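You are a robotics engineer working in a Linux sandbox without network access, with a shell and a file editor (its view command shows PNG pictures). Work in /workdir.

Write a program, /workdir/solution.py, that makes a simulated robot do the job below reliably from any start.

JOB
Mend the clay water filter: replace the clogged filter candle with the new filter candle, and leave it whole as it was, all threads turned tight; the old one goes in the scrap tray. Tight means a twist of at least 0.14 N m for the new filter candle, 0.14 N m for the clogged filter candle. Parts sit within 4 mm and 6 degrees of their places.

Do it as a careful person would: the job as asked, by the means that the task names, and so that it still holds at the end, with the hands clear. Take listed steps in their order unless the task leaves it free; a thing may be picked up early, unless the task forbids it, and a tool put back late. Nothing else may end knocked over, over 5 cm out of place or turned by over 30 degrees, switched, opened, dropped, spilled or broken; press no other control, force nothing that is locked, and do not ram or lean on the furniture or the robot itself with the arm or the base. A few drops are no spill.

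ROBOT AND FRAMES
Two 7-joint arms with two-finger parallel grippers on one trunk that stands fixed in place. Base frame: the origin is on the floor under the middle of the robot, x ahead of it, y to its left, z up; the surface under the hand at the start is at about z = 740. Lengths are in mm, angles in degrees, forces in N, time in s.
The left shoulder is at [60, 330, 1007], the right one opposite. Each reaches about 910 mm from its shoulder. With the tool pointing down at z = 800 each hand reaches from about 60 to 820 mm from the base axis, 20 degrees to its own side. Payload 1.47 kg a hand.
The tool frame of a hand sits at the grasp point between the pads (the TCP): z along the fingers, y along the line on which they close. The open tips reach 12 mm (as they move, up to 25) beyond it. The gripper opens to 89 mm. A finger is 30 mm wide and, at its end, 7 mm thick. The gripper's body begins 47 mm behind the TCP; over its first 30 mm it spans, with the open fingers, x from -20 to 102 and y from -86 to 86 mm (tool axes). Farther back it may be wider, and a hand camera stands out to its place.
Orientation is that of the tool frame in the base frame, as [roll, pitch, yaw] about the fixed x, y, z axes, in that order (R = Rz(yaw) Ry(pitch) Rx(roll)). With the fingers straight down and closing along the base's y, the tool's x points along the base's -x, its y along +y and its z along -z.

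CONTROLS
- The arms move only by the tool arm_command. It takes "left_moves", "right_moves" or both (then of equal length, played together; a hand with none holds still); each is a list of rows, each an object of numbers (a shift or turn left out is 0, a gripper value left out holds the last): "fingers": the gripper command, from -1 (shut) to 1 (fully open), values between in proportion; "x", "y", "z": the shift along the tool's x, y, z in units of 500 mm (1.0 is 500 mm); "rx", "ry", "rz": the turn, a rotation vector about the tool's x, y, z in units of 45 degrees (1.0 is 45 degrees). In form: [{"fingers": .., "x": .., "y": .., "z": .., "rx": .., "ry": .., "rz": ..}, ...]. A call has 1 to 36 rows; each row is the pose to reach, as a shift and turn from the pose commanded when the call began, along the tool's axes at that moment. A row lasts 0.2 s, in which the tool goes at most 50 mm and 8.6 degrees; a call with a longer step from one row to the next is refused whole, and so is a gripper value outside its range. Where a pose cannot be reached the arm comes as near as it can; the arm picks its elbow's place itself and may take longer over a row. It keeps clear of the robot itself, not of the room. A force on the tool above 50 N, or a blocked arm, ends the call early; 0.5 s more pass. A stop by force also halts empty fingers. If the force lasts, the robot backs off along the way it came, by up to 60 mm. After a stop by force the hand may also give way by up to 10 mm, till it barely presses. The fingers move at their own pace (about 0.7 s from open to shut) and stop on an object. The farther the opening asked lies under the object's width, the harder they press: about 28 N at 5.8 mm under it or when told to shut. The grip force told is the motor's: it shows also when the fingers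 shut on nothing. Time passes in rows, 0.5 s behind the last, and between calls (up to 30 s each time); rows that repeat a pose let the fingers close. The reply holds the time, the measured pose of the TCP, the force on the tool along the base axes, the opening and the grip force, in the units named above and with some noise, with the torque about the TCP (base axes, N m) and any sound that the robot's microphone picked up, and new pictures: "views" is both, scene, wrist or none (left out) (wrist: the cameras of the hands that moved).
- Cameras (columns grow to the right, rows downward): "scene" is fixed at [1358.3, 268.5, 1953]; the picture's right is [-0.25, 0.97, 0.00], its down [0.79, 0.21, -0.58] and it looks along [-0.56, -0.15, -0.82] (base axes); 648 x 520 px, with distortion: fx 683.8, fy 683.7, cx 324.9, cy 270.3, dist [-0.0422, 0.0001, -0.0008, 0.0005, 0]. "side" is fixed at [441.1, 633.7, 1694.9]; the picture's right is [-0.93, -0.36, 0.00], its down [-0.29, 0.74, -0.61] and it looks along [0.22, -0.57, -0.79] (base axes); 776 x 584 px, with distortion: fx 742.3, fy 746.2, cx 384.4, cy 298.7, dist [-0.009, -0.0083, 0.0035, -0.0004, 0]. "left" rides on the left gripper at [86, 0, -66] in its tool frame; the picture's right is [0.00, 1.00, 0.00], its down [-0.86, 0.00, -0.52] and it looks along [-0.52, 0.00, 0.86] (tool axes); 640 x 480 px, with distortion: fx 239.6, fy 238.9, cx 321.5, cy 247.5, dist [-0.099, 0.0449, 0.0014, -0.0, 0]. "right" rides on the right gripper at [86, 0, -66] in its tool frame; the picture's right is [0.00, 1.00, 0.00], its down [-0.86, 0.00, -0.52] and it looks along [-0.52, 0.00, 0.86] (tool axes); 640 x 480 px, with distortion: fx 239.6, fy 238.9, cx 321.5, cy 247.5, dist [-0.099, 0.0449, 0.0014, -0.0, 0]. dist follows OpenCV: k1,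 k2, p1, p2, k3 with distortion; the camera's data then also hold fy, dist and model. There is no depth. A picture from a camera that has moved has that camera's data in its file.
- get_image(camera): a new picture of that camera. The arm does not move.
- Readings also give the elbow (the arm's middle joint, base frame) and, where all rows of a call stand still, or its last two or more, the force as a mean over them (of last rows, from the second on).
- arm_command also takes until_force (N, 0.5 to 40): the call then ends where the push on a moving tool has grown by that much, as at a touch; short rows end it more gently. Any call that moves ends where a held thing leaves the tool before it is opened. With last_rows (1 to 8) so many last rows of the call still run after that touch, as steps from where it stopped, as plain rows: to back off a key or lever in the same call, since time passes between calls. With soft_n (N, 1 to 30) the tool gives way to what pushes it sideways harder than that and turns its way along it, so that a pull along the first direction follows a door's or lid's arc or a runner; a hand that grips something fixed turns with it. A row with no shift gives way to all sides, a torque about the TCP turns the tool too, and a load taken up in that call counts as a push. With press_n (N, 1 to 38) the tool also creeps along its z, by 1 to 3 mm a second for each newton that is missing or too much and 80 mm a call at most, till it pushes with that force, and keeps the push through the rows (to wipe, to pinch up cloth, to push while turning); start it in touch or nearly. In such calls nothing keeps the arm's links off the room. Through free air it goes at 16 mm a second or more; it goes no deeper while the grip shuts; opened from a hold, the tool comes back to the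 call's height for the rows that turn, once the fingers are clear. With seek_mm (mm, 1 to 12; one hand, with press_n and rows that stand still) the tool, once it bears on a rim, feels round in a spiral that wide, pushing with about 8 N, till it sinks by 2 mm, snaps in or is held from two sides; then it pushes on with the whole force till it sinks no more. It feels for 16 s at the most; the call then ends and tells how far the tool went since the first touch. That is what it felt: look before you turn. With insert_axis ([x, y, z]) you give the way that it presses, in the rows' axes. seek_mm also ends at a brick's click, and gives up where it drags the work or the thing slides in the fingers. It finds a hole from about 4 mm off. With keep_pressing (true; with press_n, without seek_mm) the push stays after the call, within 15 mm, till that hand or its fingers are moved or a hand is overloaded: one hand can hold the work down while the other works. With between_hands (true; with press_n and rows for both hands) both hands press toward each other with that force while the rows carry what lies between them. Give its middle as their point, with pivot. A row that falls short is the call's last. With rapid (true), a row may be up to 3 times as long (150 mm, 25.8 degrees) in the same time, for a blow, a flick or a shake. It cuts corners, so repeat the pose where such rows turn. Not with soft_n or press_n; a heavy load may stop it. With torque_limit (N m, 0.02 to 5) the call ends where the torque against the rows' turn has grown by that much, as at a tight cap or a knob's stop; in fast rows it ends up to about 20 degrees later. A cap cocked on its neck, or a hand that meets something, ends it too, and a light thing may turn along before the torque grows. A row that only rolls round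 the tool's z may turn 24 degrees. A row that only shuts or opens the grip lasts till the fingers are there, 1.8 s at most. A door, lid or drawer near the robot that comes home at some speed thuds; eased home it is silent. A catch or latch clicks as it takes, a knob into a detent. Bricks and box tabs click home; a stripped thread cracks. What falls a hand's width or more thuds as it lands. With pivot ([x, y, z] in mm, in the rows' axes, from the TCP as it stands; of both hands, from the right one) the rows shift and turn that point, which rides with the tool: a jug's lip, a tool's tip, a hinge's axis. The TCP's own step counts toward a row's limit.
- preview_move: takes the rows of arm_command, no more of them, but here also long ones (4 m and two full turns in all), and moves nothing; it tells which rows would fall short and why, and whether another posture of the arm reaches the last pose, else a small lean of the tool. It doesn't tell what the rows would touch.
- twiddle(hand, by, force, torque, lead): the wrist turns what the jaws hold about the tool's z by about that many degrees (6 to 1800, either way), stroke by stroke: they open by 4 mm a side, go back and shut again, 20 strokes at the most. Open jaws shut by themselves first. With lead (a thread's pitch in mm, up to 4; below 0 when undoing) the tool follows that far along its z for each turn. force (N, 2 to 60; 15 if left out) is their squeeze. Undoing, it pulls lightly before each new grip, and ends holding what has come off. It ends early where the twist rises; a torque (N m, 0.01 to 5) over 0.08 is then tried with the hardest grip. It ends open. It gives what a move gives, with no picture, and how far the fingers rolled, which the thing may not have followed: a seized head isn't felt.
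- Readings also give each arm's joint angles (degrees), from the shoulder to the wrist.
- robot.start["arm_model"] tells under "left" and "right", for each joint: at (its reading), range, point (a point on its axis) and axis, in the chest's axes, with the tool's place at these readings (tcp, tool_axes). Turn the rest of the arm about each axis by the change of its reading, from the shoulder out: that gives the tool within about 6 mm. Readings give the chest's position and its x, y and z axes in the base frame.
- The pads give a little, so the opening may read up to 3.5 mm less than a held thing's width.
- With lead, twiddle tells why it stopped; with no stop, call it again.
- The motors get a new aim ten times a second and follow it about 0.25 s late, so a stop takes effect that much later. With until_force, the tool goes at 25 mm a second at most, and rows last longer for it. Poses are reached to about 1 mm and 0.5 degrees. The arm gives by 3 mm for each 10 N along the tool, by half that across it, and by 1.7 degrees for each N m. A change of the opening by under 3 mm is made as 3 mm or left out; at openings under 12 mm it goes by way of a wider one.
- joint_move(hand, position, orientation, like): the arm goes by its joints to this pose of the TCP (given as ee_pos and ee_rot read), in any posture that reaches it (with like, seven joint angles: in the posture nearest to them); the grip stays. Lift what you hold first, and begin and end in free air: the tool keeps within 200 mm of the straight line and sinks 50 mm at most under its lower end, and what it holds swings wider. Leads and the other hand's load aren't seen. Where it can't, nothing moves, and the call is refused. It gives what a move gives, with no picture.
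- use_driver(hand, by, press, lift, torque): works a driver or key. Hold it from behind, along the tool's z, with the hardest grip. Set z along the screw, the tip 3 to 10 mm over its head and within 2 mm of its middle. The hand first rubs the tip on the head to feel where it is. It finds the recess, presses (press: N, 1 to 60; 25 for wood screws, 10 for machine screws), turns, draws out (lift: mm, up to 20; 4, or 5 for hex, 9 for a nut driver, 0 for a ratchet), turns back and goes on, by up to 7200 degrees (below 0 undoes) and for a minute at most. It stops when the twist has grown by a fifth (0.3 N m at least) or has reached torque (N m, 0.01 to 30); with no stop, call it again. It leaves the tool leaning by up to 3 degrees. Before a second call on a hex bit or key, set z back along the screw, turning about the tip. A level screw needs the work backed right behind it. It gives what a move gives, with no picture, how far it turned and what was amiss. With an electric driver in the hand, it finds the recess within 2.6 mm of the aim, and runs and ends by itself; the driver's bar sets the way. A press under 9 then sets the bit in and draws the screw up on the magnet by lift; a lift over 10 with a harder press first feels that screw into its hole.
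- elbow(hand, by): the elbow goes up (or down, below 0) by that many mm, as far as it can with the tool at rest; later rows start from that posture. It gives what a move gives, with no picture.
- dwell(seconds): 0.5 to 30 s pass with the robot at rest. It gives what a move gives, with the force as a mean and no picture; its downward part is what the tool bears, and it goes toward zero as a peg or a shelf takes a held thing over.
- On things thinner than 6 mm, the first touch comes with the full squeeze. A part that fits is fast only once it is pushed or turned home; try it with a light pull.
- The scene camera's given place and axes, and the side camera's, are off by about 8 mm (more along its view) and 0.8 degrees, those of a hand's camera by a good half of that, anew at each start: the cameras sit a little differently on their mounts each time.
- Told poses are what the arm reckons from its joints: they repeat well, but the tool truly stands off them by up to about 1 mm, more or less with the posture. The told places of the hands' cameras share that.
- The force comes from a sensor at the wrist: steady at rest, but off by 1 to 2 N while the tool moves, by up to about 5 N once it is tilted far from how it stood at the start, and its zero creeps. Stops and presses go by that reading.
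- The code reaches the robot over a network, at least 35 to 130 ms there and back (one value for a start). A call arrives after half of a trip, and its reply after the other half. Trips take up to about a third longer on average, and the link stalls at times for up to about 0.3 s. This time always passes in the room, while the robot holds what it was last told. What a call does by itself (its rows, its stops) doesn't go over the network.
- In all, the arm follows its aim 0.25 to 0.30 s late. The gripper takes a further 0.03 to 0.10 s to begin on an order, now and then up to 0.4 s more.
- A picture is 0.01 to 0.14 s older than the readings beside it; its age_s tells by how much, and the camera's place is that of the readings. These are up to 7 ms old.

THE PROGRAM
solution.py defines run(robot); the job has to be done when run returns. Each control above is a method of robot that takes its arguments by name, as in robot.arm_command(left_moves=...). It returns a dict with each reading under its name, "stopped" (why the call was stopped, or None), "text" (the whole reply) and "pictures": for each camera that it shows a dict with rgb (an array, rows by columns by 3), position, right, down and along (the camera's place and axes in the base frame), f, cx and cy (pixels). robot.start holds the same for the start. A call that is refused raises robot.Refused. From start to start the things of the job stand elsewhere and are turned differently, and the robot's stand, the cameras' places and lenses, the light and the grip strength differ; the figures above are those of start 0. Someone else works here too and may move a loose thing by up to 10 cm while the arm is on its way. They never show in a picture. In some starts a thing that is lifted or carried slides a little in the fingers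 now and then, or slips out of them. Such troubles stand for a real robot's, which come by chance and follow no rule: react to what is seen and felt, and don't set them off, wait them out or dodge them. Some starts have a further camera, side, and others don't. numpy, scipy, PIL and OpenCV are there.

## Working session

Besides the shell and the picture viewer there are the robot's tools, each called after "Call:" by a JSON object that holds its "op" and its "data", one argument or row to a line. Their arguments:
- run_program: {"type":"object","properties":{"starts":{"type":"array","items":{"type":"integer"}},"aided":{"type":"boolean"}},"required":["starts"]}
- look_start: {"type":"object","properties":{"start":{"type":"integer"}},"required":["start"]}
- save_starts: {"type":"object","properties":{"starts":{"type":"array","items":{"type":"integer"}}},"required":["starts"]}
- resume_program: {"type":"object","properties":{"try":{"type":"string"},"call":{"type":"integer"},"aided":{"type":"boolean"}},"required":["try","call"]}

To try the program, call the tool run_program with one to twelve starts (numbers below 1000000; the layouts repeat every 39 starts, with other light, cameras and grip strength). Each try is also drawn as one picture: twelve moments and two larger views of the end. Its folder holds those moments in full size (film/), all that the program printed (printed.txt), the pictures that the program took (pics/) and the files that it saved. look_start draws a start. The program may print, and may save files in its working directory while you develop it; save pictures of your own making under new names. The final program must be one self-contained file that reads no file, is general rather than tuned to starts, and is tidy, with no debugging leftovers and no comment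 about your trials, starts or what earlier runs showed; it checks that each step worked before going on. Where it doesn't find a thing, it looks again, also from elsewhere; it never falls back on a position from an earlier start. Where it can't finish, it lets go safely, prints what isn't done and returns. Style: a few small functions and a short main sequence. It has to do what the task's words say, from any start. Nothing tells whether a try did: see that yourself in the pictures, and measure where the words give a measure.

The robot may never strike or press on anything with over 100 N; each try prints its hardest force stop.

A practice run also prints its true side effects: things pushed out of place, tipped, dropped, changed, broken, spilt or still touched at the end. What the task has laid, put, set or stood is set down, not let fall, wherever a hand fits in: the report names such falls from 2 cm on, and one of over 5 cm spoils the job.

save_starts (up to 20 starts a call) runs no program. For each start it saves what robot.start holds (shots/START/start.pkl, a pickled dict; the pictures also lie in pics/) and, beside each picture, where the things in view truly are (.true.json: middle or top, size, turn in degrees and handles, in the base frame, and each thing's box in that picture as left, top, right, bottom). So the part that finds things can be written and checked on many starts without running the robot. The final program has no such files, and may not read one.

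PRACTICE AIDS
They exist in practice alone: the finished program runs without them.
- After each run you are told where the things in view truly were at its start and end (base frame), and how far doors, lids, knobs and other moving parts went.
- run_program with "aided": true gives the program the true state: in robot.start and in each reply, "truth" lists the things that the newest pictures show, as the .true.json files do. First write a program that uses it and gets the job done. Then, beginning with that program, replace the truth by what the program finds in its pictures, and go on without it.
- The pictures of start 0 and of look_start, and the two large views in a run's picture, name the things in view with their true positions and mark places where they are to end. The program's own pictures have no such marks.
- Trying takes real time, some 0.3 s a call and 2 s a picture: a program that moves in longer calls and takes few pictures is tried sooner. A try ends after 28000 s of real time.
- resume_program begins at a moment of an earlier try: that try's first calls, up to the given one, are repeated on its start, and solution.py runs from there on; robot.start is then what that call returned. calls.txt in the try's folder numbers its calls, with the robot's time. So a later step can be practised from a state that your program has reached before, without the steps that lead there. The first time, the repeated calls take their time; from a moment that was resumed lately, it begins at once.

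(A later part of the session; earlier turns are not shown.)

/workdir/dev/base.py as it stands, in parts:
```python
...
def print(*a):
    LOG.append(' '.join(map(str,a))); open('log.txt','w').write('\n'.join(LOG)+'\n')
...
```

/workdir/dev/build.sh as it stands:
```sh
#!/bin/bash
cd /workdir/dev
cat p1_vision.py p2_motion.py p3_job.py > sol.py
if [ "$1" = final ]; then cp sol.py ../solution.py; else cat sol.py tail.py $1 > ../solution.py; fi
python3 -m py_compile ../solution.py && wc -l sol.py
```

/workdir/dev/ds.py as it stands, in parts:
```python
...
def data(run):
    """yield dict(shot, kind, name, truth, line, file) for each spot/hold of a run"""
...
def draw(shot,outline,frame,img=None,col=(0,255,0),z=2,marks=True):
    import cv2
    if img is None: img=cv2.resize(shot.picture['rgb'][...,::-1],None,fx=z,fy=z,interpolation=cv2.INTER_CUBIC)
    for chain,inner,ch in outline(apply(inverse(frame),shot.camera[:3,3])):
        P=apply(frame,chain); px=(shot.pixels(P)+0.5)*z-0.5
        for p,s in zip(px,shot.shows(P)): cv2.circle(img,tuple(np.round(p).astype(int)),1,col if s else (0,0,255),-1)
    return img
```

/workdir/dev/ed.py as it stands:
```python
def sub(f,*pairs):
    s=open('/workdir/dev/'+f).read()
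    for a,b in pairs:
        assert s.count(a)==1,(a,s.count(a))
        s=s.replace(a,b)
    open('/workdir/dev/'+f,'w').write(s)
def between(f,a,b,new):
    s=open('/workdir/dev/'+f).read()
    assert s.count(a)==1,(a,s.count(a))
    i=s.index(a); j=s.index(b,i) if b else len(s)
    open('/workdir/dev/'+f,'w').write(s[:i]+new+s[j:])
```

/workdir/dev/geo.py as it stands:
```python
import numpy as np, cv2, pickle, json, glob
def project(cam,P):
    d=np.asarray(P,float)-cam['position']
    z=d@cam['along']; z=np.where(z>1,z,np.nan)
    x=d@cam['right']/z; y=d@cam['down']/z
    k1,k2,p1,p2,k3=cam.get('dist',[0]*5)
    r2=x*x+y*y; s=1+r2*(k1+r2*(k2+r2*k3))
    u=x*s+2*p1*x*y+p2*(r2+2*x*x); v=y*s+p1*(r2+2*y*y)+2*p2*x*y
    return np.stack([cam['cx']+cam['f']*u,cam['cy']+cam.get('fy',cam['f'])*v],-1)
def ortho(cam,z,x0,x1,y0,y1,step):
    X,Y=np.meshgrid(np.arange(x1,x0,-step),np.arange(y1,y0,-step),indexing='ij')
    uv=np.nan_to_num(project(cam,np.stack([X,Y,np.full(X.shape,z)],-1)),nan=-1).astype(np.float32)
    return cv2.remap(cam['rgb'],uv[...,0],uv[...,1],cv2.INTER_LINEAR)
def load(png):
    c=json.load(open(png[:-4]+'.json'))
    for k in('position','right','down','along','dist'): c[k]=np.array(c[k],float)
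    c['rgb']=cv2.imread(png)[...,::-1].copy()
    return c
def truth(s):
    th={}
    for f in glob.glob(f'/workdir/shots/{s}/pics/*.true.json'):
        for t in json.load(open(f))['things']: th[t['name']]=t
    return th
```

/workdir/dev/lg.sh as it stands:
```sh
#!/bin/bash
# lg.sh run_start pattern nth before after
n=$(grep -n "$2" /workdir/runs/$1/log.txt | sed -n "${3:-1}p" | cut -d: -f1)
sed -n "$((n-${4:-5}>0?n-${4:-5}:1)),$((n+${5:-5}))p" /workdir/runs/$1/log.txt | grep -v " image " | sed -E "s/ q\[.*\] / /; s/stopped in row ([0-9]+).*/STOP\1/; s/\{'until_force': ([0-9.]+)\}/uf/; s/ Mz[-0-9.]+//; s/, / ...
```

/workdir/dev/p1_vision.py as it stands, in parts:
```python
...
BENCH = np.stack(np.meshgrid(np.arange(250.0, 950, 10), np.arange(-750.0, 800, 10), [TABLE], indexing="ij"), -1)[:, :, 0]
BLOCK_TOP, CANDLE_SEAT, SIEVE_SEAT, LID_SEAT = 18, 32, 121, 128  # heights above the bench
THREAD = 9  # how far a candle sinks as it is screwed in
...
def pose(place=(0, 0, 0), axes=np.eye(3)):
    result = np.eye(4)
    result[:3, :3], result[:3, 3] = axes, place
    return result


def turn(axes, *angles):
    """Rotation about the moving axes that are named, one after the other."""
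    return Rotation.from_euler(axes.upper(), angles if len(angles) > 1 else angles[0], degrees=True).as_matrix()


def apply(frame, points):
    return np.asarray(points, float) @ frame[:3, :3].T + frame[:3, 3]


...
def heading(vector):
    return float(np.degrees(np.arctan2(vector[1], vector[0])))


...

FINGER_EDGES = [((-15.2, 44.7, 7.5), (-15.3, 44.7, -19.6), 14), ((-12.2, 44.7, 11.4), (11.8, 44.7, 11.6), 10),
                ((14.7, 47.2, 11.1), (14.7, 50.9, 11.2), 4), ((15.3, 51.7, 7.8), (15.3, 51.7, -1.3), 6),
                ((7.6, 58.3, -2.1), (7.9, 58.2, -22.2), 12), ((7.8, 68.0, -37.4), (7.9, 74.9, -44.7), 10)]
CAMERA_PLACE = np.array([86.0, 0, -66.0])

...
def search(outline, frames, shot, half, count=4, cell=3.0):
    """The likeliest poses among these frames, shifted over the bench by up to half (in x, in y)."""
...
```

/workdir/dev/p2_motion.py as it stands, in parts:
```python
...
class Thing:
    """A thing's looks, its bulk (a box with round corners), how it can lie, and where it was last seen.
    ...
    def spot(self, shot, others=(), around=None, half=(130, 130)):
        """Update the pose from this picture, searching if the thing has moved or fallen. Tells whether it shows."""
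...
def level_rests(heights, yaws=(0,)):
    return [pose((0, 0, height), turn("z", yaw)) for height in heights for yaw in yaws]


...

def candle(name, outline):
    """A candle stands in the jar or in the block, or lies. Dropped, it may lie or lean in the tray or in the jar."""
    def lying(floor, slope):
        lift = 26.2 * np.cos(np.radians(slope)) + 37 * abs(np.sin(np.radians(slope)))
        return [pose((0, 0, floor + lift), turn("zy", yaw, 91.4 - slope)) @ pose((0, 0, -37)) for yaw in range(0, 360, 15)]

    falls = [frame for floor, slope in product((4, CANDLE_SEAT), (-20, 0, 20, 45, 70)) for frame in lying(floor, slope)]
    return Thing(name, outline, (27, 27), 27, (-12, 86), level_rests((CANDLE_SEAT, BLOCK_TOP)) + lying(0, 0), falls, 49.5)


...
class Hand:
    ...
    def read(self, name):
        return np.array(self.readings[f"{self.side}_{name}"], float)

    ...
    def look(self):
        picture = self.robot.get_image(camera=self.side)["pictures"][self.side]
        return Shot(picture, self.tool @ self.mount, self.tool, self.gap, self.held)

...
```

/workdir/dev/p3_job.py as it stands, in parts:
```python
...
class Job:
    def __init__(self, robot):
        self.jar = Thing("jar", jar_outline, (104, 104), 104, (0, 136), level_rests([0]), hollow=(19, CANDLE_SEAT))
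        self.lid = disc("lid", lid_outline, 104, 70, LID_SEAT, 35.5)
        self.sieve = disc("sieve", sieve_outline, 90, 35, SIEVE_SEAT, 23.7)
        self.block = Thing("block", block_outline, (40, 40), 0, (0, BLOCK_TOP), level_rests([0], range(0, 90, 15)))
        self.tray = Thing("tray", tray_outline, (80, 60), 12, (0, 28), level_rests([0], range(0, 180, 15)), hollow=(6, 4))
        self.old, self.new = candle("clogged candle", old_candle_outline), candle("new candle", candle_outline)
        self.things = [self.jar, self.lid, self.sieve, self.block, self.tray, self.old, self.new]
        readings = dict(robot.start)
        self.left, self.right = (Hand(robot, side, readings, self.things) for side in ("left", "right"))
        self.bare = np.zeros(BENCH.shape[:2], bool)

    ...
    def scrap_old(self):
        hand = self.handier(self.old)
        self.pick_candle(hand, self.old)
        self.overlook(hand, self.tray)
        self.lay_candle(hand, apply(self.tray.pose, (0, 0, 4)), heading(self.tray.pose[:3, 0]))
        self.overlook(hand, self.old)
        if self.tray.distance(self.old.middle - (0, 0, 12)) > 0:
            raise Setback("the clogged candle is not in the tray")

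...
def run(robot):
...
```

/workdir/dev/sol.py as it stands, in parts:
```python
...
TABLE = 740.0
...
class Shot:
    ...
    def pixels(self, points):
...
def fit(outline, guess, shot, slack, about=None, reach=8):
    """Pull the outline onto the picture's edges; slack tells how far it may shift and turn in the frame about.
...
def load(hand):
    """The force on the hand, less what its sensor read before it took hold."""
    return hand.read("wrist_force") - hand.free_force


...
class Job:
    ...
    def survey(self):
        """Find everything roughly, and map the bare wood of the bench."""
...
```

```bash
cd /workdir/dev; python3 - <<'E'
from ed import *
between('p1_vision.py','FINGER_EDGES = [','CAMERA_PLACE =',"""FINGER_EDGES = [((-14.6, 44.7, 6.6), (-14.7, 44.7, -20.5), 14), ((-11.6, 44.7, 10.5), (12.4, 44.7, 10.7), 10),
                ((15.3, 47.2, 10.2), (15.3, 50.9, 10.3), 4), ((15.9, 51.7, 6.9), (15.9, 51.7, -2.2), 6),
                ((8.2, 58.3, -3.0), (8.5, 58.2, -23.1), 12), ((8.4, 68.0, -38.3), (8.5, 74.9, -45.6), 10)]
""")
sub('p2_motion.py',("def candle(name, outline):","def candle(name, outline, floors):"),
 ('''"""A candle stands in the jar or in the block, or lies. Dropped, it may lie or lean in the tray or in the jar."""''','''"""A candle stands in the jar or in the block, or lies on one of the floors. Dropped, it may also lean."""'''),
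 ("""    falls = [frame for floor, slope in product((4, CANDLE_SEAT), (-20, 0, 20, 45, 70)) for frame in lying(floor, slope)]
    return Thing(name, outline, (27, 27), 27, (-12, 86), level_rests((CANDLE_SEAT, BLOCK_TOP)) + lying(0, 0), falls, 49.5)
""","""    rests = level_rests((CANDLE_SEAT, BLOCK_TOP)) + [frame for floor in floors for frame in lying(floor, 0)]
    falls = [frame for floor, slope in product((TRAY_FLOOR, CANDLE_SEAT), (-20, 0, 20, 45, 70)) for frame in lying(floor, slope)]
    return Thing(name, outline, (27, 27), 27, (-12, 86), rests, falls, 49.5)
"""))
sub('p1_vision.py',("BLOCK_TOP, CANDLE_SEAT, SIEVE_SEAT, LID_SEAT = 18, 32, 121, 128","TRAY_FLOOR, BLOCK_TOP, CANDLE_SEAT, SIEVE_SEAT, LID_SEAT = 4, 18, 32, 121, 128"))
sub('p3_job.py',("hollow=(6, 4))","hollow=(6, TRAY_FLOOR))"),("apply(self.tray.pose, (0, 0, 4))","apply(self.tray.pose, (0, 0, TRAY_FLOOR))"),
("""        self.old, self.new = candle("clogged candle", old_candle_outline), candle("new candle", candle_outline)
""","""        self.old = candle("clogged candle", old_candle_outline, (0, TRAY_FLOOR))
        self.new = candle("new candle", candle_outline, [0])
"""))
E
./build.sh; cat > t32.py <<'E'
from ds import *
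from multiprocessing import Pool
def one(run):
    D=[d for d in data(run) if d['name']=='clogged candle']
    i=[k for k,d in enumerate(D) if d['kind']=='spot' and k>1 and D[k-1]['kind']=='hold' and 'tilt 7' in D[k-1]['line'] or d['kind']=='spot' and k>1 and D[k-1]['kind']=='hold' and 'tilt 8' in D[k-1]['line']]
    if not i: return
    d=D[i[0]]; c=np.array(re.search(r'\] \[(.*?)\] ax',d['line'])[1].split(),float); ax=np.array(eval(re.search(r'ax(\[.*?\])',d['line'])[1]))
    th=candle('o',old_candle_outline,(0,4)); th.pose=pose((c[0],c[1],778),turn('zy',heading(ax),75))@pose((0,0,-37))
    ok=th.spot(d['shot']())
    return f"{run[8:]} old z {c[2]} new {ok} {th.middle} tilt {th.tilt:.0f} T{d['truth']}"
runs=sorted(glob.glob('../runs/01[25]_start*'))
with Pool(2) as p: print('\n'.join(r for r in p.map(one,runs) if r))
E
python3 t32.py
```

```text
1077 sol.py
015_start44 old z 775.5 new True [463.13 212.67 775.55] tilt 94 TNone
015_start46 old z 775.8 new True [458.06 266.05 784.31] tilt 94 TNone
015_start48 old z 780.7 new True [466.53 270.5  780.15] tilt 97 TNone
015_start49 old z 774.7 new True [481.97 216.23 770.38] tilt 91 TNone
015_start51 old z 775.3 new True [473.65 214.28 775.31] tilt 94 TNone
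```

```bash
cd /workdir/dev; cat > t33.py <<'E'
from ds import *
import cv2
ims=[]
for run in ['../runs/015_start48','../runs/015_start46','../runs/015_start44']:
    D=[d for d in data(run) if d['name']=='clogged candle' and d['kind']=='spot']
    d=D[1]; c=np.array(re.search(r'\] \[(.*?)\] ax',d['line'])[1].split(),float); ax=np.array(eval(re.search(r'ax(\[.*?\])',d['line'])[1]))
    sh=d['shot']()
    g=pose((c[0],c[1],770.2),turn('zy',heading(ax),91.4))@pose((0,0,-37))
    f,s=fit(old_candle_outline,g,sh,(10,10,.5,.3,.3,10)); print(s,apply(f,(0,0,37)))
    im=draw(sh,old_candle_outline,f,z=5); p=(sh.pixels(c)*5).astype(int)
    ims.append(im[p[1]-250:p[1]+250,p[0]-400:p[0]+400])
cv2.imwrite('z.png',np.vstack(ims))
E
python3 t33.py
```

```text
0.49047817434900837 [464.05 272.41 770.32]
0.4993017871934202 [453.69 265.95 770.28]
0.6269727749081535 [462.53 213.46 770.37]
```

View /workdir/dev/z.png

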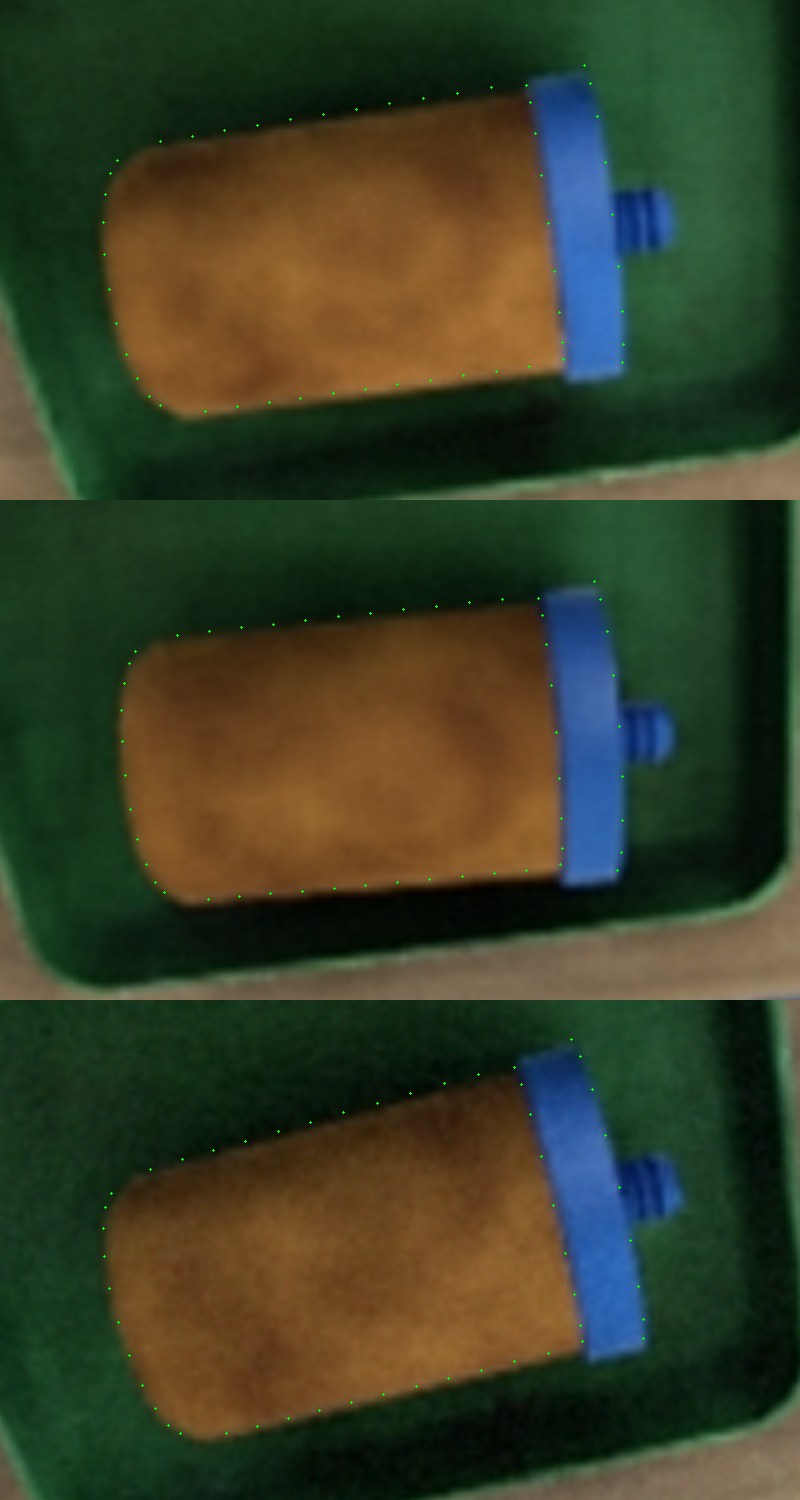

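```bash
cd /workdir/dev; python3 - <<'E'
from ed import *
sub('p2_motion.py',("def candle(name, outline, floors):","def candle(name, outline):"),
 ('''"""A candle stands in the jar or in the block, or lies on one of the floors. Dropped, it may also lean."""''','''"""A candle stands in the jar or in the block, or lies. Dropped, it may lie or lean in the tray or in the jar."""'''),
 ("""    rests = level_rests((CANDLE_SEAT, BLOCK_TOP)) + [frame for floor in floors for frame in lying(floor, 0)]
""",""),("(-12, 86), rests, falls, 49.5)","(-12, 86), level_rests((CANDLE_SEAT, BLOCK_TOP)) + lying(0, 0), falls, 49.5)"))
sub('p3_job.py',("""        self.old = candle("clogged candle", old_candle_outline, (0, TRAY_FLOOR))
        self.new = candle("new candle", candle_outline, [0])
""","""        self.old, self.new = candle("clogged candle", old_candle_outline), candle("new candle", candle_outline)
"""),("self.old.middle - (0, 0, 12)","self.old.middle - (0, 0, 22)"))
E
./build.sh
```

```text
1075 sol.py
```

Call:
{"op": "run_program", "data": {
  "starts": [52,53,54,55,56,57,58,59,60,61,62,63]
}}

```text
start 52: the program ran to its end; ended at 346 s after 189 calls; force stops 0; side effects: none; picture: runs/016_start52/film.png
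truly, at the start (base frame, mm): clay lid middle [580.0, 0.0, 903.0], turned -90.0 degrees; new filter candle middle [511.0, -282.0, 766.0], turned -86.0 degrees; scrap top [465.0, 220.0, 744.0], turned -90.0 degrees; scrap tray middle [465.0, 220.0, 754.0], turned -90.0 degrees; upper filter jar middle [580.0, 0.0, 808.0], turned -90.0 degrees; candle block middle [548.0, -212.0, 749.0], turned -88.0 degrees
truly, at the end (base frame, mm): clay lid middle [580.0, 0.0, 903.0], turned -92.0 degrees; new filter candle middle [580.0, 0.0, 809.0], turned 89.0 degrees; clogged filter candle middle [469.0, 228.0, 770.0], turned -27.0 degrees; scrap top [465.0, 220.0, 744.0], turned -90.0 degrees; scrap tray middle [465.0, 220.0, 754.0], turned -90.0 degrees; candle block middle [548.0, -212.0, 749.0], turned -88.0 degrees
The filter is mended.

start 53: the program ran to its end; ended at 408 s after 218 calls; force stops 0; side effects: none; picture: runs/016_start53/film.png
truly, at the start (base frame, mm): clay lid middle [630.0, 50.0, 903.0], turned -90.0 degrees; new filter candle middle [507.0, -239.0, 766.0], turned 176.0 degrees; scrap top [515.0, 270.0, 744.0], turned -90.0 degrees; candle block middle [520.0, -140.0, 749.0], turned -90.0 degrees; upper filter jar middle [630.0, 50.0, 808.0], turned -90.0 degrees; scrap tray middle [515.0, 270.0, 754.0], turned -90.0 degrees
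truly, at the end (base frame, mm): clay lid middle [631.0, 50.0, 903.0], turned -90.0 degrees; new filter candle middle [630.0, 50.0, 809.0], turned 110.0 degrees; clogged filter candle middle [514.0, 268.0, 770.0], turned -179.0 degrees; scrap top [515.0, 270.0, 744.0], turned -90.0 degrees; scrap tray middle [515.0, 270.0, 754.0], turned -90.0 degrees; candle block middle [520.0, -140.0, 749.0], turned -90.0 degrees
Setback: the clogged candle is not in the tray.
The filter is mended.

start 54: the program ran to its end; ended at 400 s after 214 calls; force stops 0; side effects: none; picture: runs/016_start54/film.png
truly, at the start (base frame, mm): clay lid middle [580.0, 0.0, 903.0], turned -90.0 degrees; new filter candle middle [397.0, -129.0, 766.0], turned 45.0 degrees; scrap top [465.0, 220.0, 744.0], turned -90.0 degrees; candle block middle [470.0, -190.0, 749.0], turned -90.0 degrees; upper filter jar middle [580.0, 0.0, 808.0], turned -90.0 degrees; scrap tray middle [465.0, 220.0, 754.0], turned -90.0 degrees
truly, at the end (base frame, mm): clay lid middle [581.0, 0.0, 903.0], turned -89.0 degrees; new filter candle middle [580.0, 0.0, 809.0], turned 124.0 degrees; clogged filter candle middle [462.0, 214.0, 770.0], turned -178.0 degrees; scrap top [465.0, 220.0, 744.0], turned -90.0 degrees; scrap tray middle [465.0, 220.0, 754.0], turned -90.0 degrees; candle block middle [470.0, -190.0, 749.0], turned -90.0 degrees
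The filter is mended.

start 55: the program ran to its end; ended at 347 s after 196 calls; force stops 0; side effects: none; picture: runs/016_start55/film.png
truly, at the start (base frame, mm): clay lid middle [580.0, 0.0, 903.0], turned -90.0 degrees; new filter candle middle [554.0, -247.0, 766.0], turned 17.0 degrees; scrap top [465.0, 220.0, 744.0], turned -90.0 degrees; scrap tray middle [465.0, 220.0, 754.0], turned -90.0 degrees; upper filter jar middle [580.0, 0.0, 808.0], turned -90.0 degrees; candle block middle [470.0, -190.0, 749.0], turned -90.0 degrees
truly, at the end (base frame, mm): clay lid middle [581.0, 0.0, 903.0], turned -92.0 degrees; new filter candle middle [580.0, 0.0, 809.0], turned 117.0 degrees; clogged filter candle middle [473.0, 212.0, 770.0], turned -178.0 degrees; scrap top [465.0, 220.0, 744.0], turned -90.0 degrees; scrap tray middle [465.0, 220.0, 754.0], turned -90.0 degrees; candle block middle [470.0, -191.0, 749.0], turned -90.0 degrees
The filter is mended.

start 56: the program ran to its end; ended at 362 s after 197 calls; force stops 0; side effects: none; picture: runs/016_start56/film.png
truly, at the start (base frame, mm): clay lid middle [580.0, 0.0, 903.0], turned -90.0 degrees; new filter candle middle [522.0, -291.0, 766.0], turned -158.0 degrees; scrap top [465.0, 220.0, 744.0], turned -90.0 degrees; scrap tray middle [465.0, 220.0, 754.0], turned -90.0 degrees; candle block middle [470.0, -190.0, 749.0], turned -90.0 degrees; upper filter jar middle [580.0, 0.0, 808.0], turned -90.0 degrees
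truly, at the end (base frame, mm): clay lid middle [583.0, 1.0, 903.0], turned -91.0 degrees; new filter candle middle [581.0, 1.0, 809.0], turned 112.0 degrees; clogged filter candle middle [470.0, 228.0, 770.0], turned -27.0 degrees; scrap top [465.0, 220.0, 744.0], turned -90.0 degrees; scrap tray middle [465.0, 220.0, 754.0], turned -90.0 degrees; candle block middle [470.0, -190.0, 749.0], turned -90.0 degrees
The filter is mended.

start 57: the program ran to its end; ended at 354 s after 195 calls; force stops 0; side effects: none; picture: runs/016_start57/film.png
truly, at the start (base frame, mm): clay lid middle [580.0, -100.0, 903.0], turned -90.0 degrees; new filter candle middle [587.0, -319.0, 766.0], turned 91.0 degrees; scrap top [465.0, 120.0, 744.0], turned -90.0 degrees; candle block middle [470.0, -290.0, 749.0], turned -90.0 degrees; upper filter jar middle [580.0, -100.0, 808.0], turned -90.0 degrees; scrap tray middle [465.0, 120.0, 754.0], turned -90.0 degrees
truly, at the end (base frame, mm): clay lid middle [580.0, -100.0, 903.0], turned -90.0 degrees; new filter candle middle [580.0, -100.0, 809.0], turned -24.0 degrees; clogged filter candle middle [466.0, 115.0, 770.0], turned -28.0 degrees; scrap top [465.0, 120.0, 744.0], turned -90.0 degrees; candle block middle [470.0, -290.0, 749.0], turned -90.0 degrees; scrap tray middle [465.0, 120.0, 754.0], turned -90.0 degrees; upper filter jar middle [580.0, -100.0, 808.0], turned -90.0 degrees
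The filter is mended.

start 58: the program ran to its end; ended at 381 s after 207 calls; force stops 0; side effects: none; picture: runs/016_start58/film.png
truly, at the start (base frame, mm): clay lid middle [580.0, 50.0, 903.0], turned -90.0 degrees; new filter candle middle [460.0, -232.0, 766.0], turned -3.0 degrees; scrap top [465.0, 270.0, 744.0], turned -90.0 degrees; candle block middle [470.0, -139.0, 749.0], turned -91.0 degrees; scrap tray middle [465.0, 270.0, 754.0], turned -90.0 degrees; upper filter jar middle [580.0, 50.0, 808.0], turned -90.0 degrees
truly, at the end (base frame, mm): clay lid middle [582.0, 51.0, 903.0], turned -90.0 degrees; new filter candle middle [580.0, 50.0, 809.0], turned 129.0 degrees; clogged filter candle middle [463.0, 263.0, 770.0], turned -179.0 degrees; scrap top [465.0, 270.0, 744.0], turned -90.0 degrees; scrap tray middle [465.0, 270.0, 754.0], turned -90.0 degrees; candle block middle [471.0, -139.0, 749.0], turned -91.0 degrees; upper filter jar middle [580.0, 50.0, 808.0], turned -90.0 degrees
The filter is mended.

start 59: the program ran to its end; ended at 198 s after 143 calls; force stops 0; side effects: fl sieve is still touched; picture: runs/016_start59/film.png
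truly, at the start (base frame, mm): clay lid middle [680.0, -50.0, 903.0], turned -90.0 degrees; new filter candle middle [678.0, -228.0, 766.0], turned 172.0 degrees; scrap top [565.0, 170.0, 744.0], turned -90.0 degrees; candle block middle [570.0, -240.0, 749.0], turned -90.0 degrees; upper filter jar middle [680.0, -50.0, 808.0], turned -90.0 degrees; scrap tray middle [565.0, 170.0, 754.0], turned -90.0 degrees
truly, at the end (base frame, mm): filter sieve middle [530.0, -129.0, 893.0], turned -89.0 degrees; clay lid middle [701.0, 360.0, 775.0], turned -90.0 degrees; new filter candle middle [678.0, -228.0, 766.0], turned 172.0 degrees; clogged filter candle middle [680.0, -50.0, 809.0], turned -90.0 degrees; scrap top [564.0, 170.0, 744.0], turned -90.0 degrees; candle block middle [570.0, -240.0, 749.0], turned -90.0 degrees; upper filter jar middle [680.0, -50.0, 808.0], turned -90.0 degrees; scrap tray middle [564.0, 170.0, 754.0], turned -90.0 degrees
Setback: the sieve met something before it was down.
Setback: the sieve met something before it was down.
CAPPED

start 60: the program ran to its end; ended at 312 s after 165 calls; force stops 0; side effects: fl candle broken; picture: runs/016_start60/film.png
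truly, at the start (base frame, mm): clay lid middle [630.0, -100.0, 903.0], turned -90.0 degrees; new filter candle middle [633.0, -269.0, 766.0], turned 172.0 degrees; scrap top [515.0, 120.0, 744.0], turned -90.0 degrees; scrap tray middle [515.0, 120.0, 754.0], turned -90.0 degrees; candle block middle [520.0, -290.0, 749.0], turned -90.0 degrees; upper filter jar middle [630.0, -100.0, 808.0], turned -90.0 degrees
truly, at the end (base frame, mm): filter sieve middle [700.0, 191.0, 757.0], turned -90.0 degrees; clay lid middle [711.0, 400.0, 775.0], turned -90.0 degrees; new filter candle middle [-9578.0, 9155.0, -59975.0], turned -19.0 degrees; clogged filter candle middle [509.0, 133.0, 770.0], turned -28.0 degrees; scrap top [515.0, 120.0, 744.0], turned -90.0 degrees; scrap tray middle [515.0, 120.0, 754.0], turned -90.0 degrees; upper filter jar middle [630.0, -100.0, 808.0], turned -90.0 degrees; leaflet middle [945.0, 129.0, 873.0], turned -76.0 degrees; candle block middle [509.0, -275.0, 749.0], turned -94.0 degrees
Setback: the lid slipped out of the fingers.
Setback: the new candle slipped out of the fingers.
Setback: the new candle is nowhere to be seen.
Setback: the new candle is nowhere to be seen.
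Setback: there is no room to grip the new candle.
CAPPED

start 61: the program ran to its end; ended at 413 s after 221 calls; force stops 0; side effects: none; picture: runs/016_start61/film.png
truly, at the start (base frame, mm): clay lid middle [680.0, -50.0, 903.0], turned -90.0 degrees; new filter candle middle [719.0, -279.0, 766.0], turned -79.0 degrees; scrap top [565.0, 170.0, 744.0], turned -90.0 degrees; scrap tray middle [565.0, 170.0, 754.0], turned -90.0 degrees; upper filter jar middle [680.0, -50.0, 808.0], turned -90.0 degrees; candle block middle [602.0, -216.0, 749.0], turned -80.0 degrees
truly, at the end (base frame, mm): clay lid middle [681.0, -51.0, 903.0], turned -94.0 degrees; new filter candle middle [681.0, -50.0, 809.0], turned 121.0 degrees; clogged filter candle middle [569.0, 177.0, 770.0], turned -28.0 degrees; scrap top [565.0, 170.0, 744.0], turned -90.0 degrees; scrap tray middle [565.0, 170.0, 754.0], turned -90.0 degrees; candle block middle [603.0, -216.0, 749.0], turned -80.0 degrees
Setback: the lid slipped out of the fingers.
Setback: the lid slipped out of the fingers.
The filter is mended.

start 62: the program ran to its end; ended at 382 s after 204 calls; force stops 0; side effects: none; picture: runs/016_start62/film.png
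truly, at the start (base frame, mm): clay lid middle [580.0, 0.0, 903.0], turned -90.0 degrees; new filter candle middle [598.0, -214.0, 766.0], turned 164.0 degrees; scrap top [465.0, 220.0, 744.0], turned -90.0 degrees; scrap tray middle [465.0, 220.0, 754.0], turned -90.0 degrees; candle block middle [470.0, -190.0, 749.0], turned -90.0 degrees; upper filter jar middle [580.0, 0.0, 808.0], turned -90.0 degrees
truly, at the end (base frame, mm): clay lid middle [581.0, -1.0, 903.0], turned -91.0 degrees; new filter candle middle [580.0, 0.0, 809.0], turned 114.0 degrees; clogged filter candle middle [468.0, 227.0, 770.0], turned -27.0 degrees; scrap top [465.0, 220.0, 744.0], turned -90.0 degrees; scrap tray middle [465.0, 220.0, 754.0], turned -90.0 degrees; candle block middle [470.0, -190.0, 749.0], turned -90.0 degrees
Setback: the lid is caught on something.
The filter is mended.

start 63: the program ran to its end; ended at 363 s after 193 calls; force stops 0; side effects: none; picture: runs/016_start63/film.png
truly, at the start (base frame, mm): clay lid middle [580.0, 0.0, 903.0], turned -90.0 degrees; new filter candle middle [569.0, -164.0, 766.0], turned -177.0 degrees; scrap top [465.0, 220.0, 744.0], turned -90.0 degrees; candle block middle [470.0, -190.0, 749.0], turned -90.0 degrees; scrap tray middle [465.0, 220.0, 754.0], turned -90.0 degrees; upper filter jar middle [580.0, 0.0, 808.0], turned -90.0 degrees
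truly, at the end (base frame, mm): clay lid middle [581.0, 0.0, 903.0], turned -93.0 degrees; new filter candle middle [580.0, 0.0, 809.0], turned 123.0 degrees; clogged filter candle middle [456.0, 231.0, 770.0], turned -29.0 degrees; scrap top [465.0, 220.0, 744.0], turned -90.0 degrees; scrap tray middle [465.0, 220.0, 754.0], turned -90.0 degrees; candle block middle [470.0, -190.0, 749.0], turned -90.0 degrees
The filter is mended.
```

View /workdir/runs/016_start59/film.png

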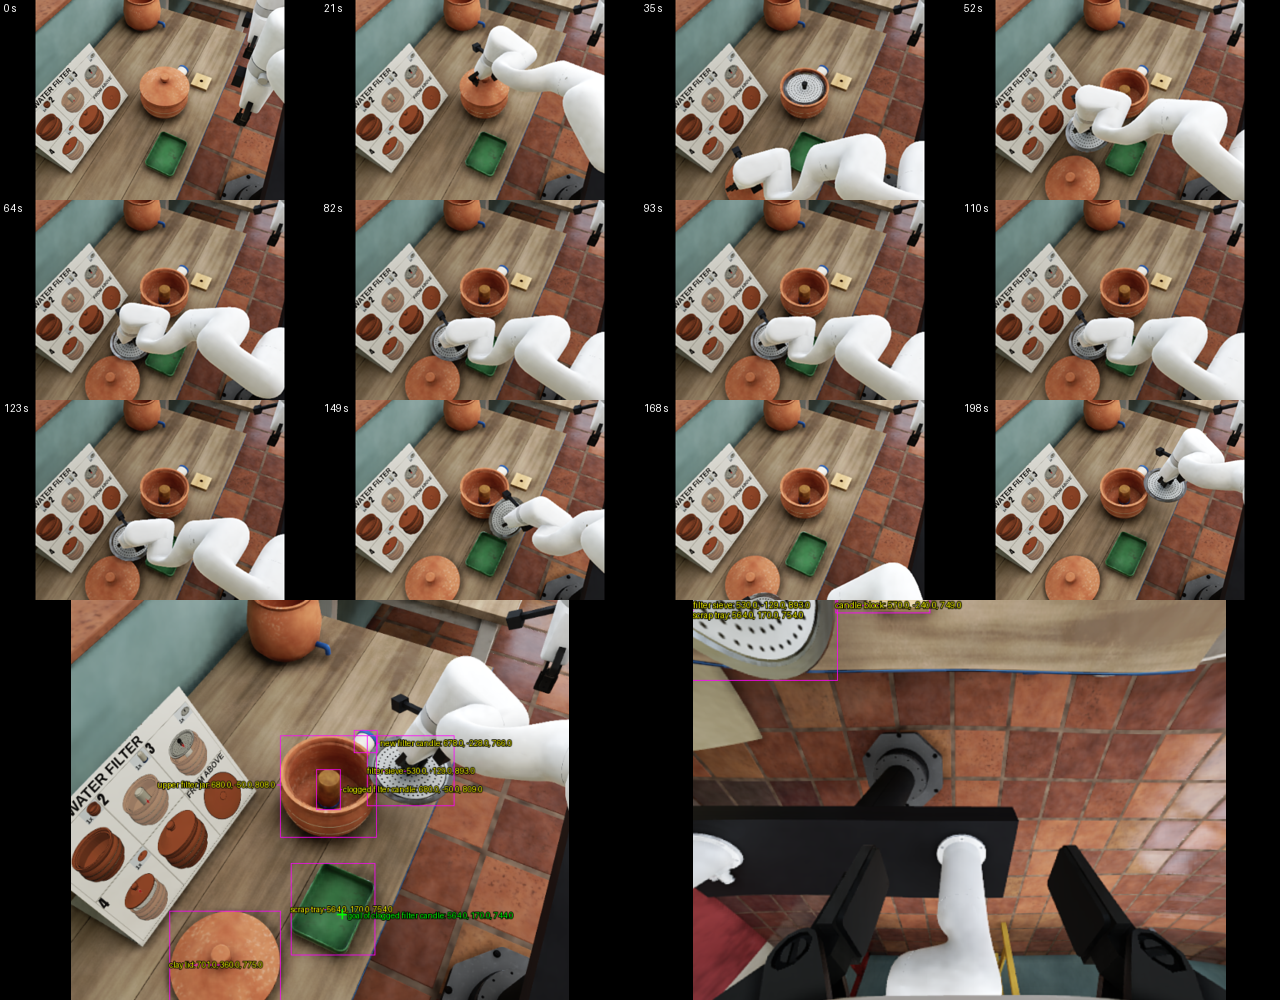

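```bash
cd /workdir/dev; ./lg.sh 016_start59 "take_off sieve" 1 0 75
```

```text
> take_off sieve
#21 [42] l n16  p[664.4 -40.5 948.6] r[-180.0 -12.3 -31.7] F[-0.3 -0.1 -0.2] g88.9 q7 -10  
   spot sieve True [1.0] [680.7 -50.3 878.4] ax[-0.003,0.001,1.0] yaw 0.0 
> take sieve
#23 [44] l n4  p[670.4 -43.4 928.4] r[-179.9 -11.9 -31.5] F[-0.5 0.0 -0.2] g88.9 q7 -9  
#24 [46] l n7 uf p[675.9 -47.9 894.7] r[179.8 -12.3 -31.4] F[-0.1 0.0 -0.1] g88.9 q7 -10  
#25 [47] l n1  p[675.9 -47.8 895.0] r[179.8 -12.3 -31.4] F[-0.5 0.3 0.4] g23.5 q7 -10  
#26 [49] l n7 uf p[675.8 -47.9 920.0] r[179.8 -12.3 -31.4] F[-0.4 0.0 -1.0] g23.5 q7 -9  
   hold sieve [1.0] change [-0.4 0.2 0.3 0.4 -0.1 0.0] [680.1 -50.7 903.1] tilt 0.3 
> put_aside
#28 [52] l n10  p[716.3 183.0 875.0] r[179.8 -12.0 -31.4] F[-0.1 0.0 -1.2] g23.5 q7 -35  
   hold sieve [0.83] change [-0.1 -0.0 0.0 -0.0 0.1 -0.0] [720.5 180.3 858.1] tilt 0.2 
> touch_down
#30 [53] l n2  p[715.4 182.6 874.9] r[179.8 -12.0 -31.4] F[-0.2 -0.2 -1.1] g23.5 q7 -35  
#31 [58] l n22 uf p[716.0 182.4 820.4] r[179.7 -12.0 -31.3] F[-0.5 0.0 -0.9] g23.5 q7 -37  
#32 [63] l n22 uf p[716.0 182.0 782.4] r[180.0 -12.1 -31.6] F[-0.2 -0.5 0.6] g23.5 q7 -38 STOP19
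   hold sieve [0.67,0.8,0.82,0.82,0.64,0.69,0.42,0.51,0.85] change [2.0 0.3 -0.7 1.4 -6.8 0.1] [720.1 179.5 766.1] tilt 6.9 
< touch_down 9.318220048416265
#34 [64] l n2  p[715.1 183.0 787.1] r[179.6 -11.8 -31.5] F[0.0 0.2 -1.0] g23.5 q7 -38  
> touch_down
#35 [66] l n2  p[714.2 182.3 787.9] r[178.3 -19.0 -31.2] F[-0.4 -0.3 -0.6] g23.5 q7 -46  
#36 [67] l n11 uf p[713.4 181.8 781.6] r[178.2 -18.9 -30.8] F[-0.4 -0.4 -0.6] g23.5 q7 -46 STOP5
   hold sieve [0.82] change [-1.8 -0.1 -0.4 0.6 -2.9 -0.0] [716.8 179.6 765.5] tilt 2.9 
< touch_down 8.22393174946535
#38 [68] l n2  p[714.1 182.1 787.5] r[178.2 -19.0 -30.8] F[-0.2 0.1 -1.3] g23.5 q7 -45  
> touch_down
#39 [69] l n2  p[716.2 180.3 787.5] r[177.2 -21.7 -30.5] F[-0.6 0.4 -1.1] g23.5 q7 -49  
#40 [71] l n11 uf p[717.2 181.4 783.3] r[177.8 -21.6 -30.6] F[-0.3 0.2 -0.9] g23.5 q7 -49 STOP5
   hold sieve [0.88] change [1.4 -0.1 -1.2 0.6 -1.5 -0.0] [721.8 178.8 769.0] tilt 1.8 
< touch_down 11.609454924822103
#42 [72] l n2  p[717.1 180.9 788.1] r[177.7 -21.6 -30.6] F[-0.3 -0.2 -1.1] g23.5 q7 -48  
> touch_down
#43 [73] l n2  p[716.7 183.0 787.5] r[176.6 -23.2 -30.3] F[-0.2 0.1 -0.9] g23.5 q7 -51  
#44 [75] l n12 uf p[717.3 183.5 785.5] r[176.8 -23.1 -30.4] F[-0.1 0.1 -0.2] g23.5 q7 -51 STOP4
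   hold sieve [0.87] change [-0.0 -0.1 -0.0 -0.0 -0.3 -0.0] [722.0 180.6 771.3] tilt 0.4 
< touch_down 13.831761477474402
#46 [76] l n2  p[716.8 183.2 790.1] r[176.6 -23.2 -30.3] F[-0.4 0.1 -1.2] g23.5 q7 -51  
> touch_down
#47 [77] l n2  p[716.8 184.1 790.6] r[176.6 -23.2 -30.3] F[-0.2 0.1 -1.0] g23.5 q7 -51  
#48 [78] l n13 uf p[716.9 184.6 786.2] r[176.9 -23.8 -30.4] F[0.1 -0.9 0.6] g23.5 q7 -52 STOP4
   hold sieve [0.87] change [-0.0 0.0 -0.0 0.0 -0.0 0.0] [721.7 181.7 772.1] tilt 0.3 
< touch_down 14.55084198993461
#50 [80] l n2  p[717.1 184.8 791.0] r[176.7 -23.8 -30.3] F[-0.5 0.1 -0.9] g23.5 q7 -52  
> touch_down
#51 [81] l n2  p[713.4 184.7 791.5] r[177.0 -23.4 -29.9] F[-0.2 -0.3 -0.9] g23.5 q7 -51  
#52 [82] l n13 uf p[713.6 184.3 785.8] r[177.1 -23.4 -30.0] F[-0.1 0.0 -0.1] g23.5 q7 -51 STOP4
   hold sieve [0.87] change [0.0 -0.0 -0.0 -0.0 -0.0 -0.0] [718.4 181.5 771.7] tilt 0.3 
< touch_down 14.16635473154895
#54 [84] l n2  p[713.7 185.1 791.1] r[177.0 -23.4 -29.9] F[-0.4 0.0 -1.0] g23.5 q7 -51  
> touch_down
#55 [85] l n2  p[712.9 182.3 790.7] r[176.6 -23.1 -30.3] F[-0.4 0.2 -1.0] g23.5 q7 -51  
#56 [86] l n13 uf p[713.8 182.5 785.6] r[177.0 -23.7 -30.5] F[-0.2 -0.6 0.7] g23.5 q7 -52 STOP5
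   hold sieve [0.87] change [0.0 0.0 -0.1 0.0 -0.2 0.0] [718.6 179.6 771.5] tilt 0.2 
< touch_down 14.03101625629506
#58 [88] l n2  p[713.2 183.2 790.5] r[176.8 -23.8 -30.3] F[-0.1 0.0 -1.2] g23.5 q7 -52  
> touch_down
#59 [89] l n2  p[711.3 179.5 790.0] r[176.7 -23.8 -30.4] F[0.0 0.2 -1.0] g23.5 q7 -52  
#60 [90] l n13 uf p[711.9 179.9 784.6] r[177.0 -23.7 -30.5] F[0.1 -0.5 0.6] g23.5 q7 -52 STOP5
   hold sieve [0.84] change [-0.1 0.0 -0.1 0.0 -0.0 0.0] [716.6 177.1 770.5] tilt 0.2 
< touch_down 13.044249852624148
#62 [92] l n2  p[711.3 180.0 789.1] r[176.7 -23.8 -30.3] F[-0.2 0.5 -1.1] g23.5 q7 -52  
> touch_down
#63 [93] l n2  p[713.5 179.6 789.1] r[177.1 -23.3 -30.5] F[-0.3 -0.1 -1.1] g23.5 q7 -50  
#64 [94] l n13 uf p[713.6 178.6 783.8] r[177.0 -23.6 -30.0] F[0.2 -0.5 0.6] g23.5 q7 -51 STOP6
```

```bash
cd /workdir/dev; cat t14.py | head -60; ls ../runs/016_start59/pics | head; grep -n "spot\|image" ../runs/016_start59/log.txt | head -12
```

```text
from ds import *
import sol
from geo import truth
class R:
    def __init__(s,n): s.start=pickle.load(open(f'/workdir/shots/{n}/start.pkl','rb'))
    def get_image(s,camera): return s.start
sf=sol.fit; sp=Thing.spot; out={}
def f2(*a,**k):
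    r=sf(*a,**k); SH.append(r[1]); return r
def sp2(t,*a,**k):
    global SH; SH=[]; ok=sp(t,*a,**k); ROW[t.name]=max(SH); return ok
sol.fit=f2; Thing.spot=sp2; Job.look_around=lambda s,h,t:print('LOOK',t.name); Job.use=lambda s,h:h
A=[]
for n in range(40):
    SH=[]; ROW={}; j=Job(R(n)); j.survey(); tr=truth(n)
    e=[length((t.middle-tr[k]['centre'])[:2]) if t.pose is not None and k in tr else -1 for t,k in((j.jar,'clay lid'),(j.tray,'scrap tray'),(j.block,'candle block'),(j.new,'new filter candle'))]
    A.append(list(ROW.values())+e)
A=np.array(A); print(A.min(0),A.mean(0),A.max(0),sep='\n'); print([(n,a) for n,a in enumerate(A) if a[:4].min()<0.6 or a[4:].max()>9])
000_left.json
000_left.png
000_right.json
000_right.png
000_scene.json
000_scene.png
000_side.json
000_side.png
001_right.json
001_right.png
4:#1 image right no readings
5:#2 image left no readings
6:   spot filter True [0.92, 0.92, 0.23, 0.94] [675.3 -50.4 838.9] ax[0.001, 0.0, 1.0] yaw -0.0 
7:   spot tray True [0.81, 0.33, 0.81, 0.45] [566.3 168.7 754.0] ax[0.0, -0.0, 1.0] yaw 89.9 
8:   spot block True [1.0, 1.0, 0.29, 0.29] [568.4 -239.9 749.1] ax[-0.001, 0.0, 1.0] yaw -0.2 
9:   spot new candle True [0.97, 0.71, 0.97, 0.47] [676.7 -227.6 766.2] ax[0.106, 0.994, -0.024] yaw -96.1 
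15:#7 image left no readings
16:   spot lid True [1.0] [679.9 -49.3 902.6] ax[-0.001, 0.001, 1.0] yaw 0.0 
22:#12 image left no readings
26:#14 image left no readings
35:#20 image left no readings
36:   spot lid True [1.0] [701.3 360.1 774.4] ax[-0.002, 0.001, 1.0] yaw 0.0 
```

```bash
cd /workdir/dev; cat > t34.py <<'E'
from ds import *
import cv2,sys
def mkjob(run):
    L=open(run+'/log.txt').read().split('\n'); j=Job.__new__(Job)
    class R:
        start=pickle.load(open('/workdir/shots/0/start.pkl','rb'))
        def get_image(s,camera): return {'pictures':{camera:load(run+('/pics/001_right.png' if camera=='right' else '/pics/002_left.png'))}}
    import sol; cm=sol.camera_mount; sol.camera_mount=lambda *a:np.eye(4)
    j=Job(R()); sol.camera_mount=cm
    for l in L[:3]:
        m=re.match(r'MOUNT (\w) (.*)',l)
        if m:
            v=np.array(m[2].split(),float); h=j.left if m[1]=='l' else j.right; h.mount=v[:16].reshape(4,4); T=v[16:].reshape(4,4)
            h.readings[h.side+'_ee_pos']=T[:3,3]; h.readings[h.side+'_ee_rot']=Rotation.from_matrix(T[:3,:3]).as_euler('xyz',degrees=True)
    return j
if __name__=='__main__':
    ims=[]
    for r in sys.argv[1:]:
        j=mkjob('../runs/'+r); j.survey(); sh=j.left.look()
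        G=np.stack(np.meshgrid(np.arange(250.0,950,2.5),np.arange(-750.0,800,2.5),[TABLE],indexing='ij'),-1)[:,:,0]
        px=sh.pixels(G).astype(np.float32); im=cv2.remap(sh.picture['rgb'][...,::-1].copy(),px[...,0],px[...,1],cv2.INTER_LINEAR)
        b=np.kron(median_filter(j.bare,5),np.ones((4,4)))>0; im2=im.copy(); im2[~b]//=3
        ims.append(np.hstack([im[::-1,::-1],im2[::-1,::-1]]))
    cv2.imwrite('z.png',np.vstack(ims))
E
python3 t34.py 016_start59 016_start60 016_start61 016_start53
```

```text
(no output)
```

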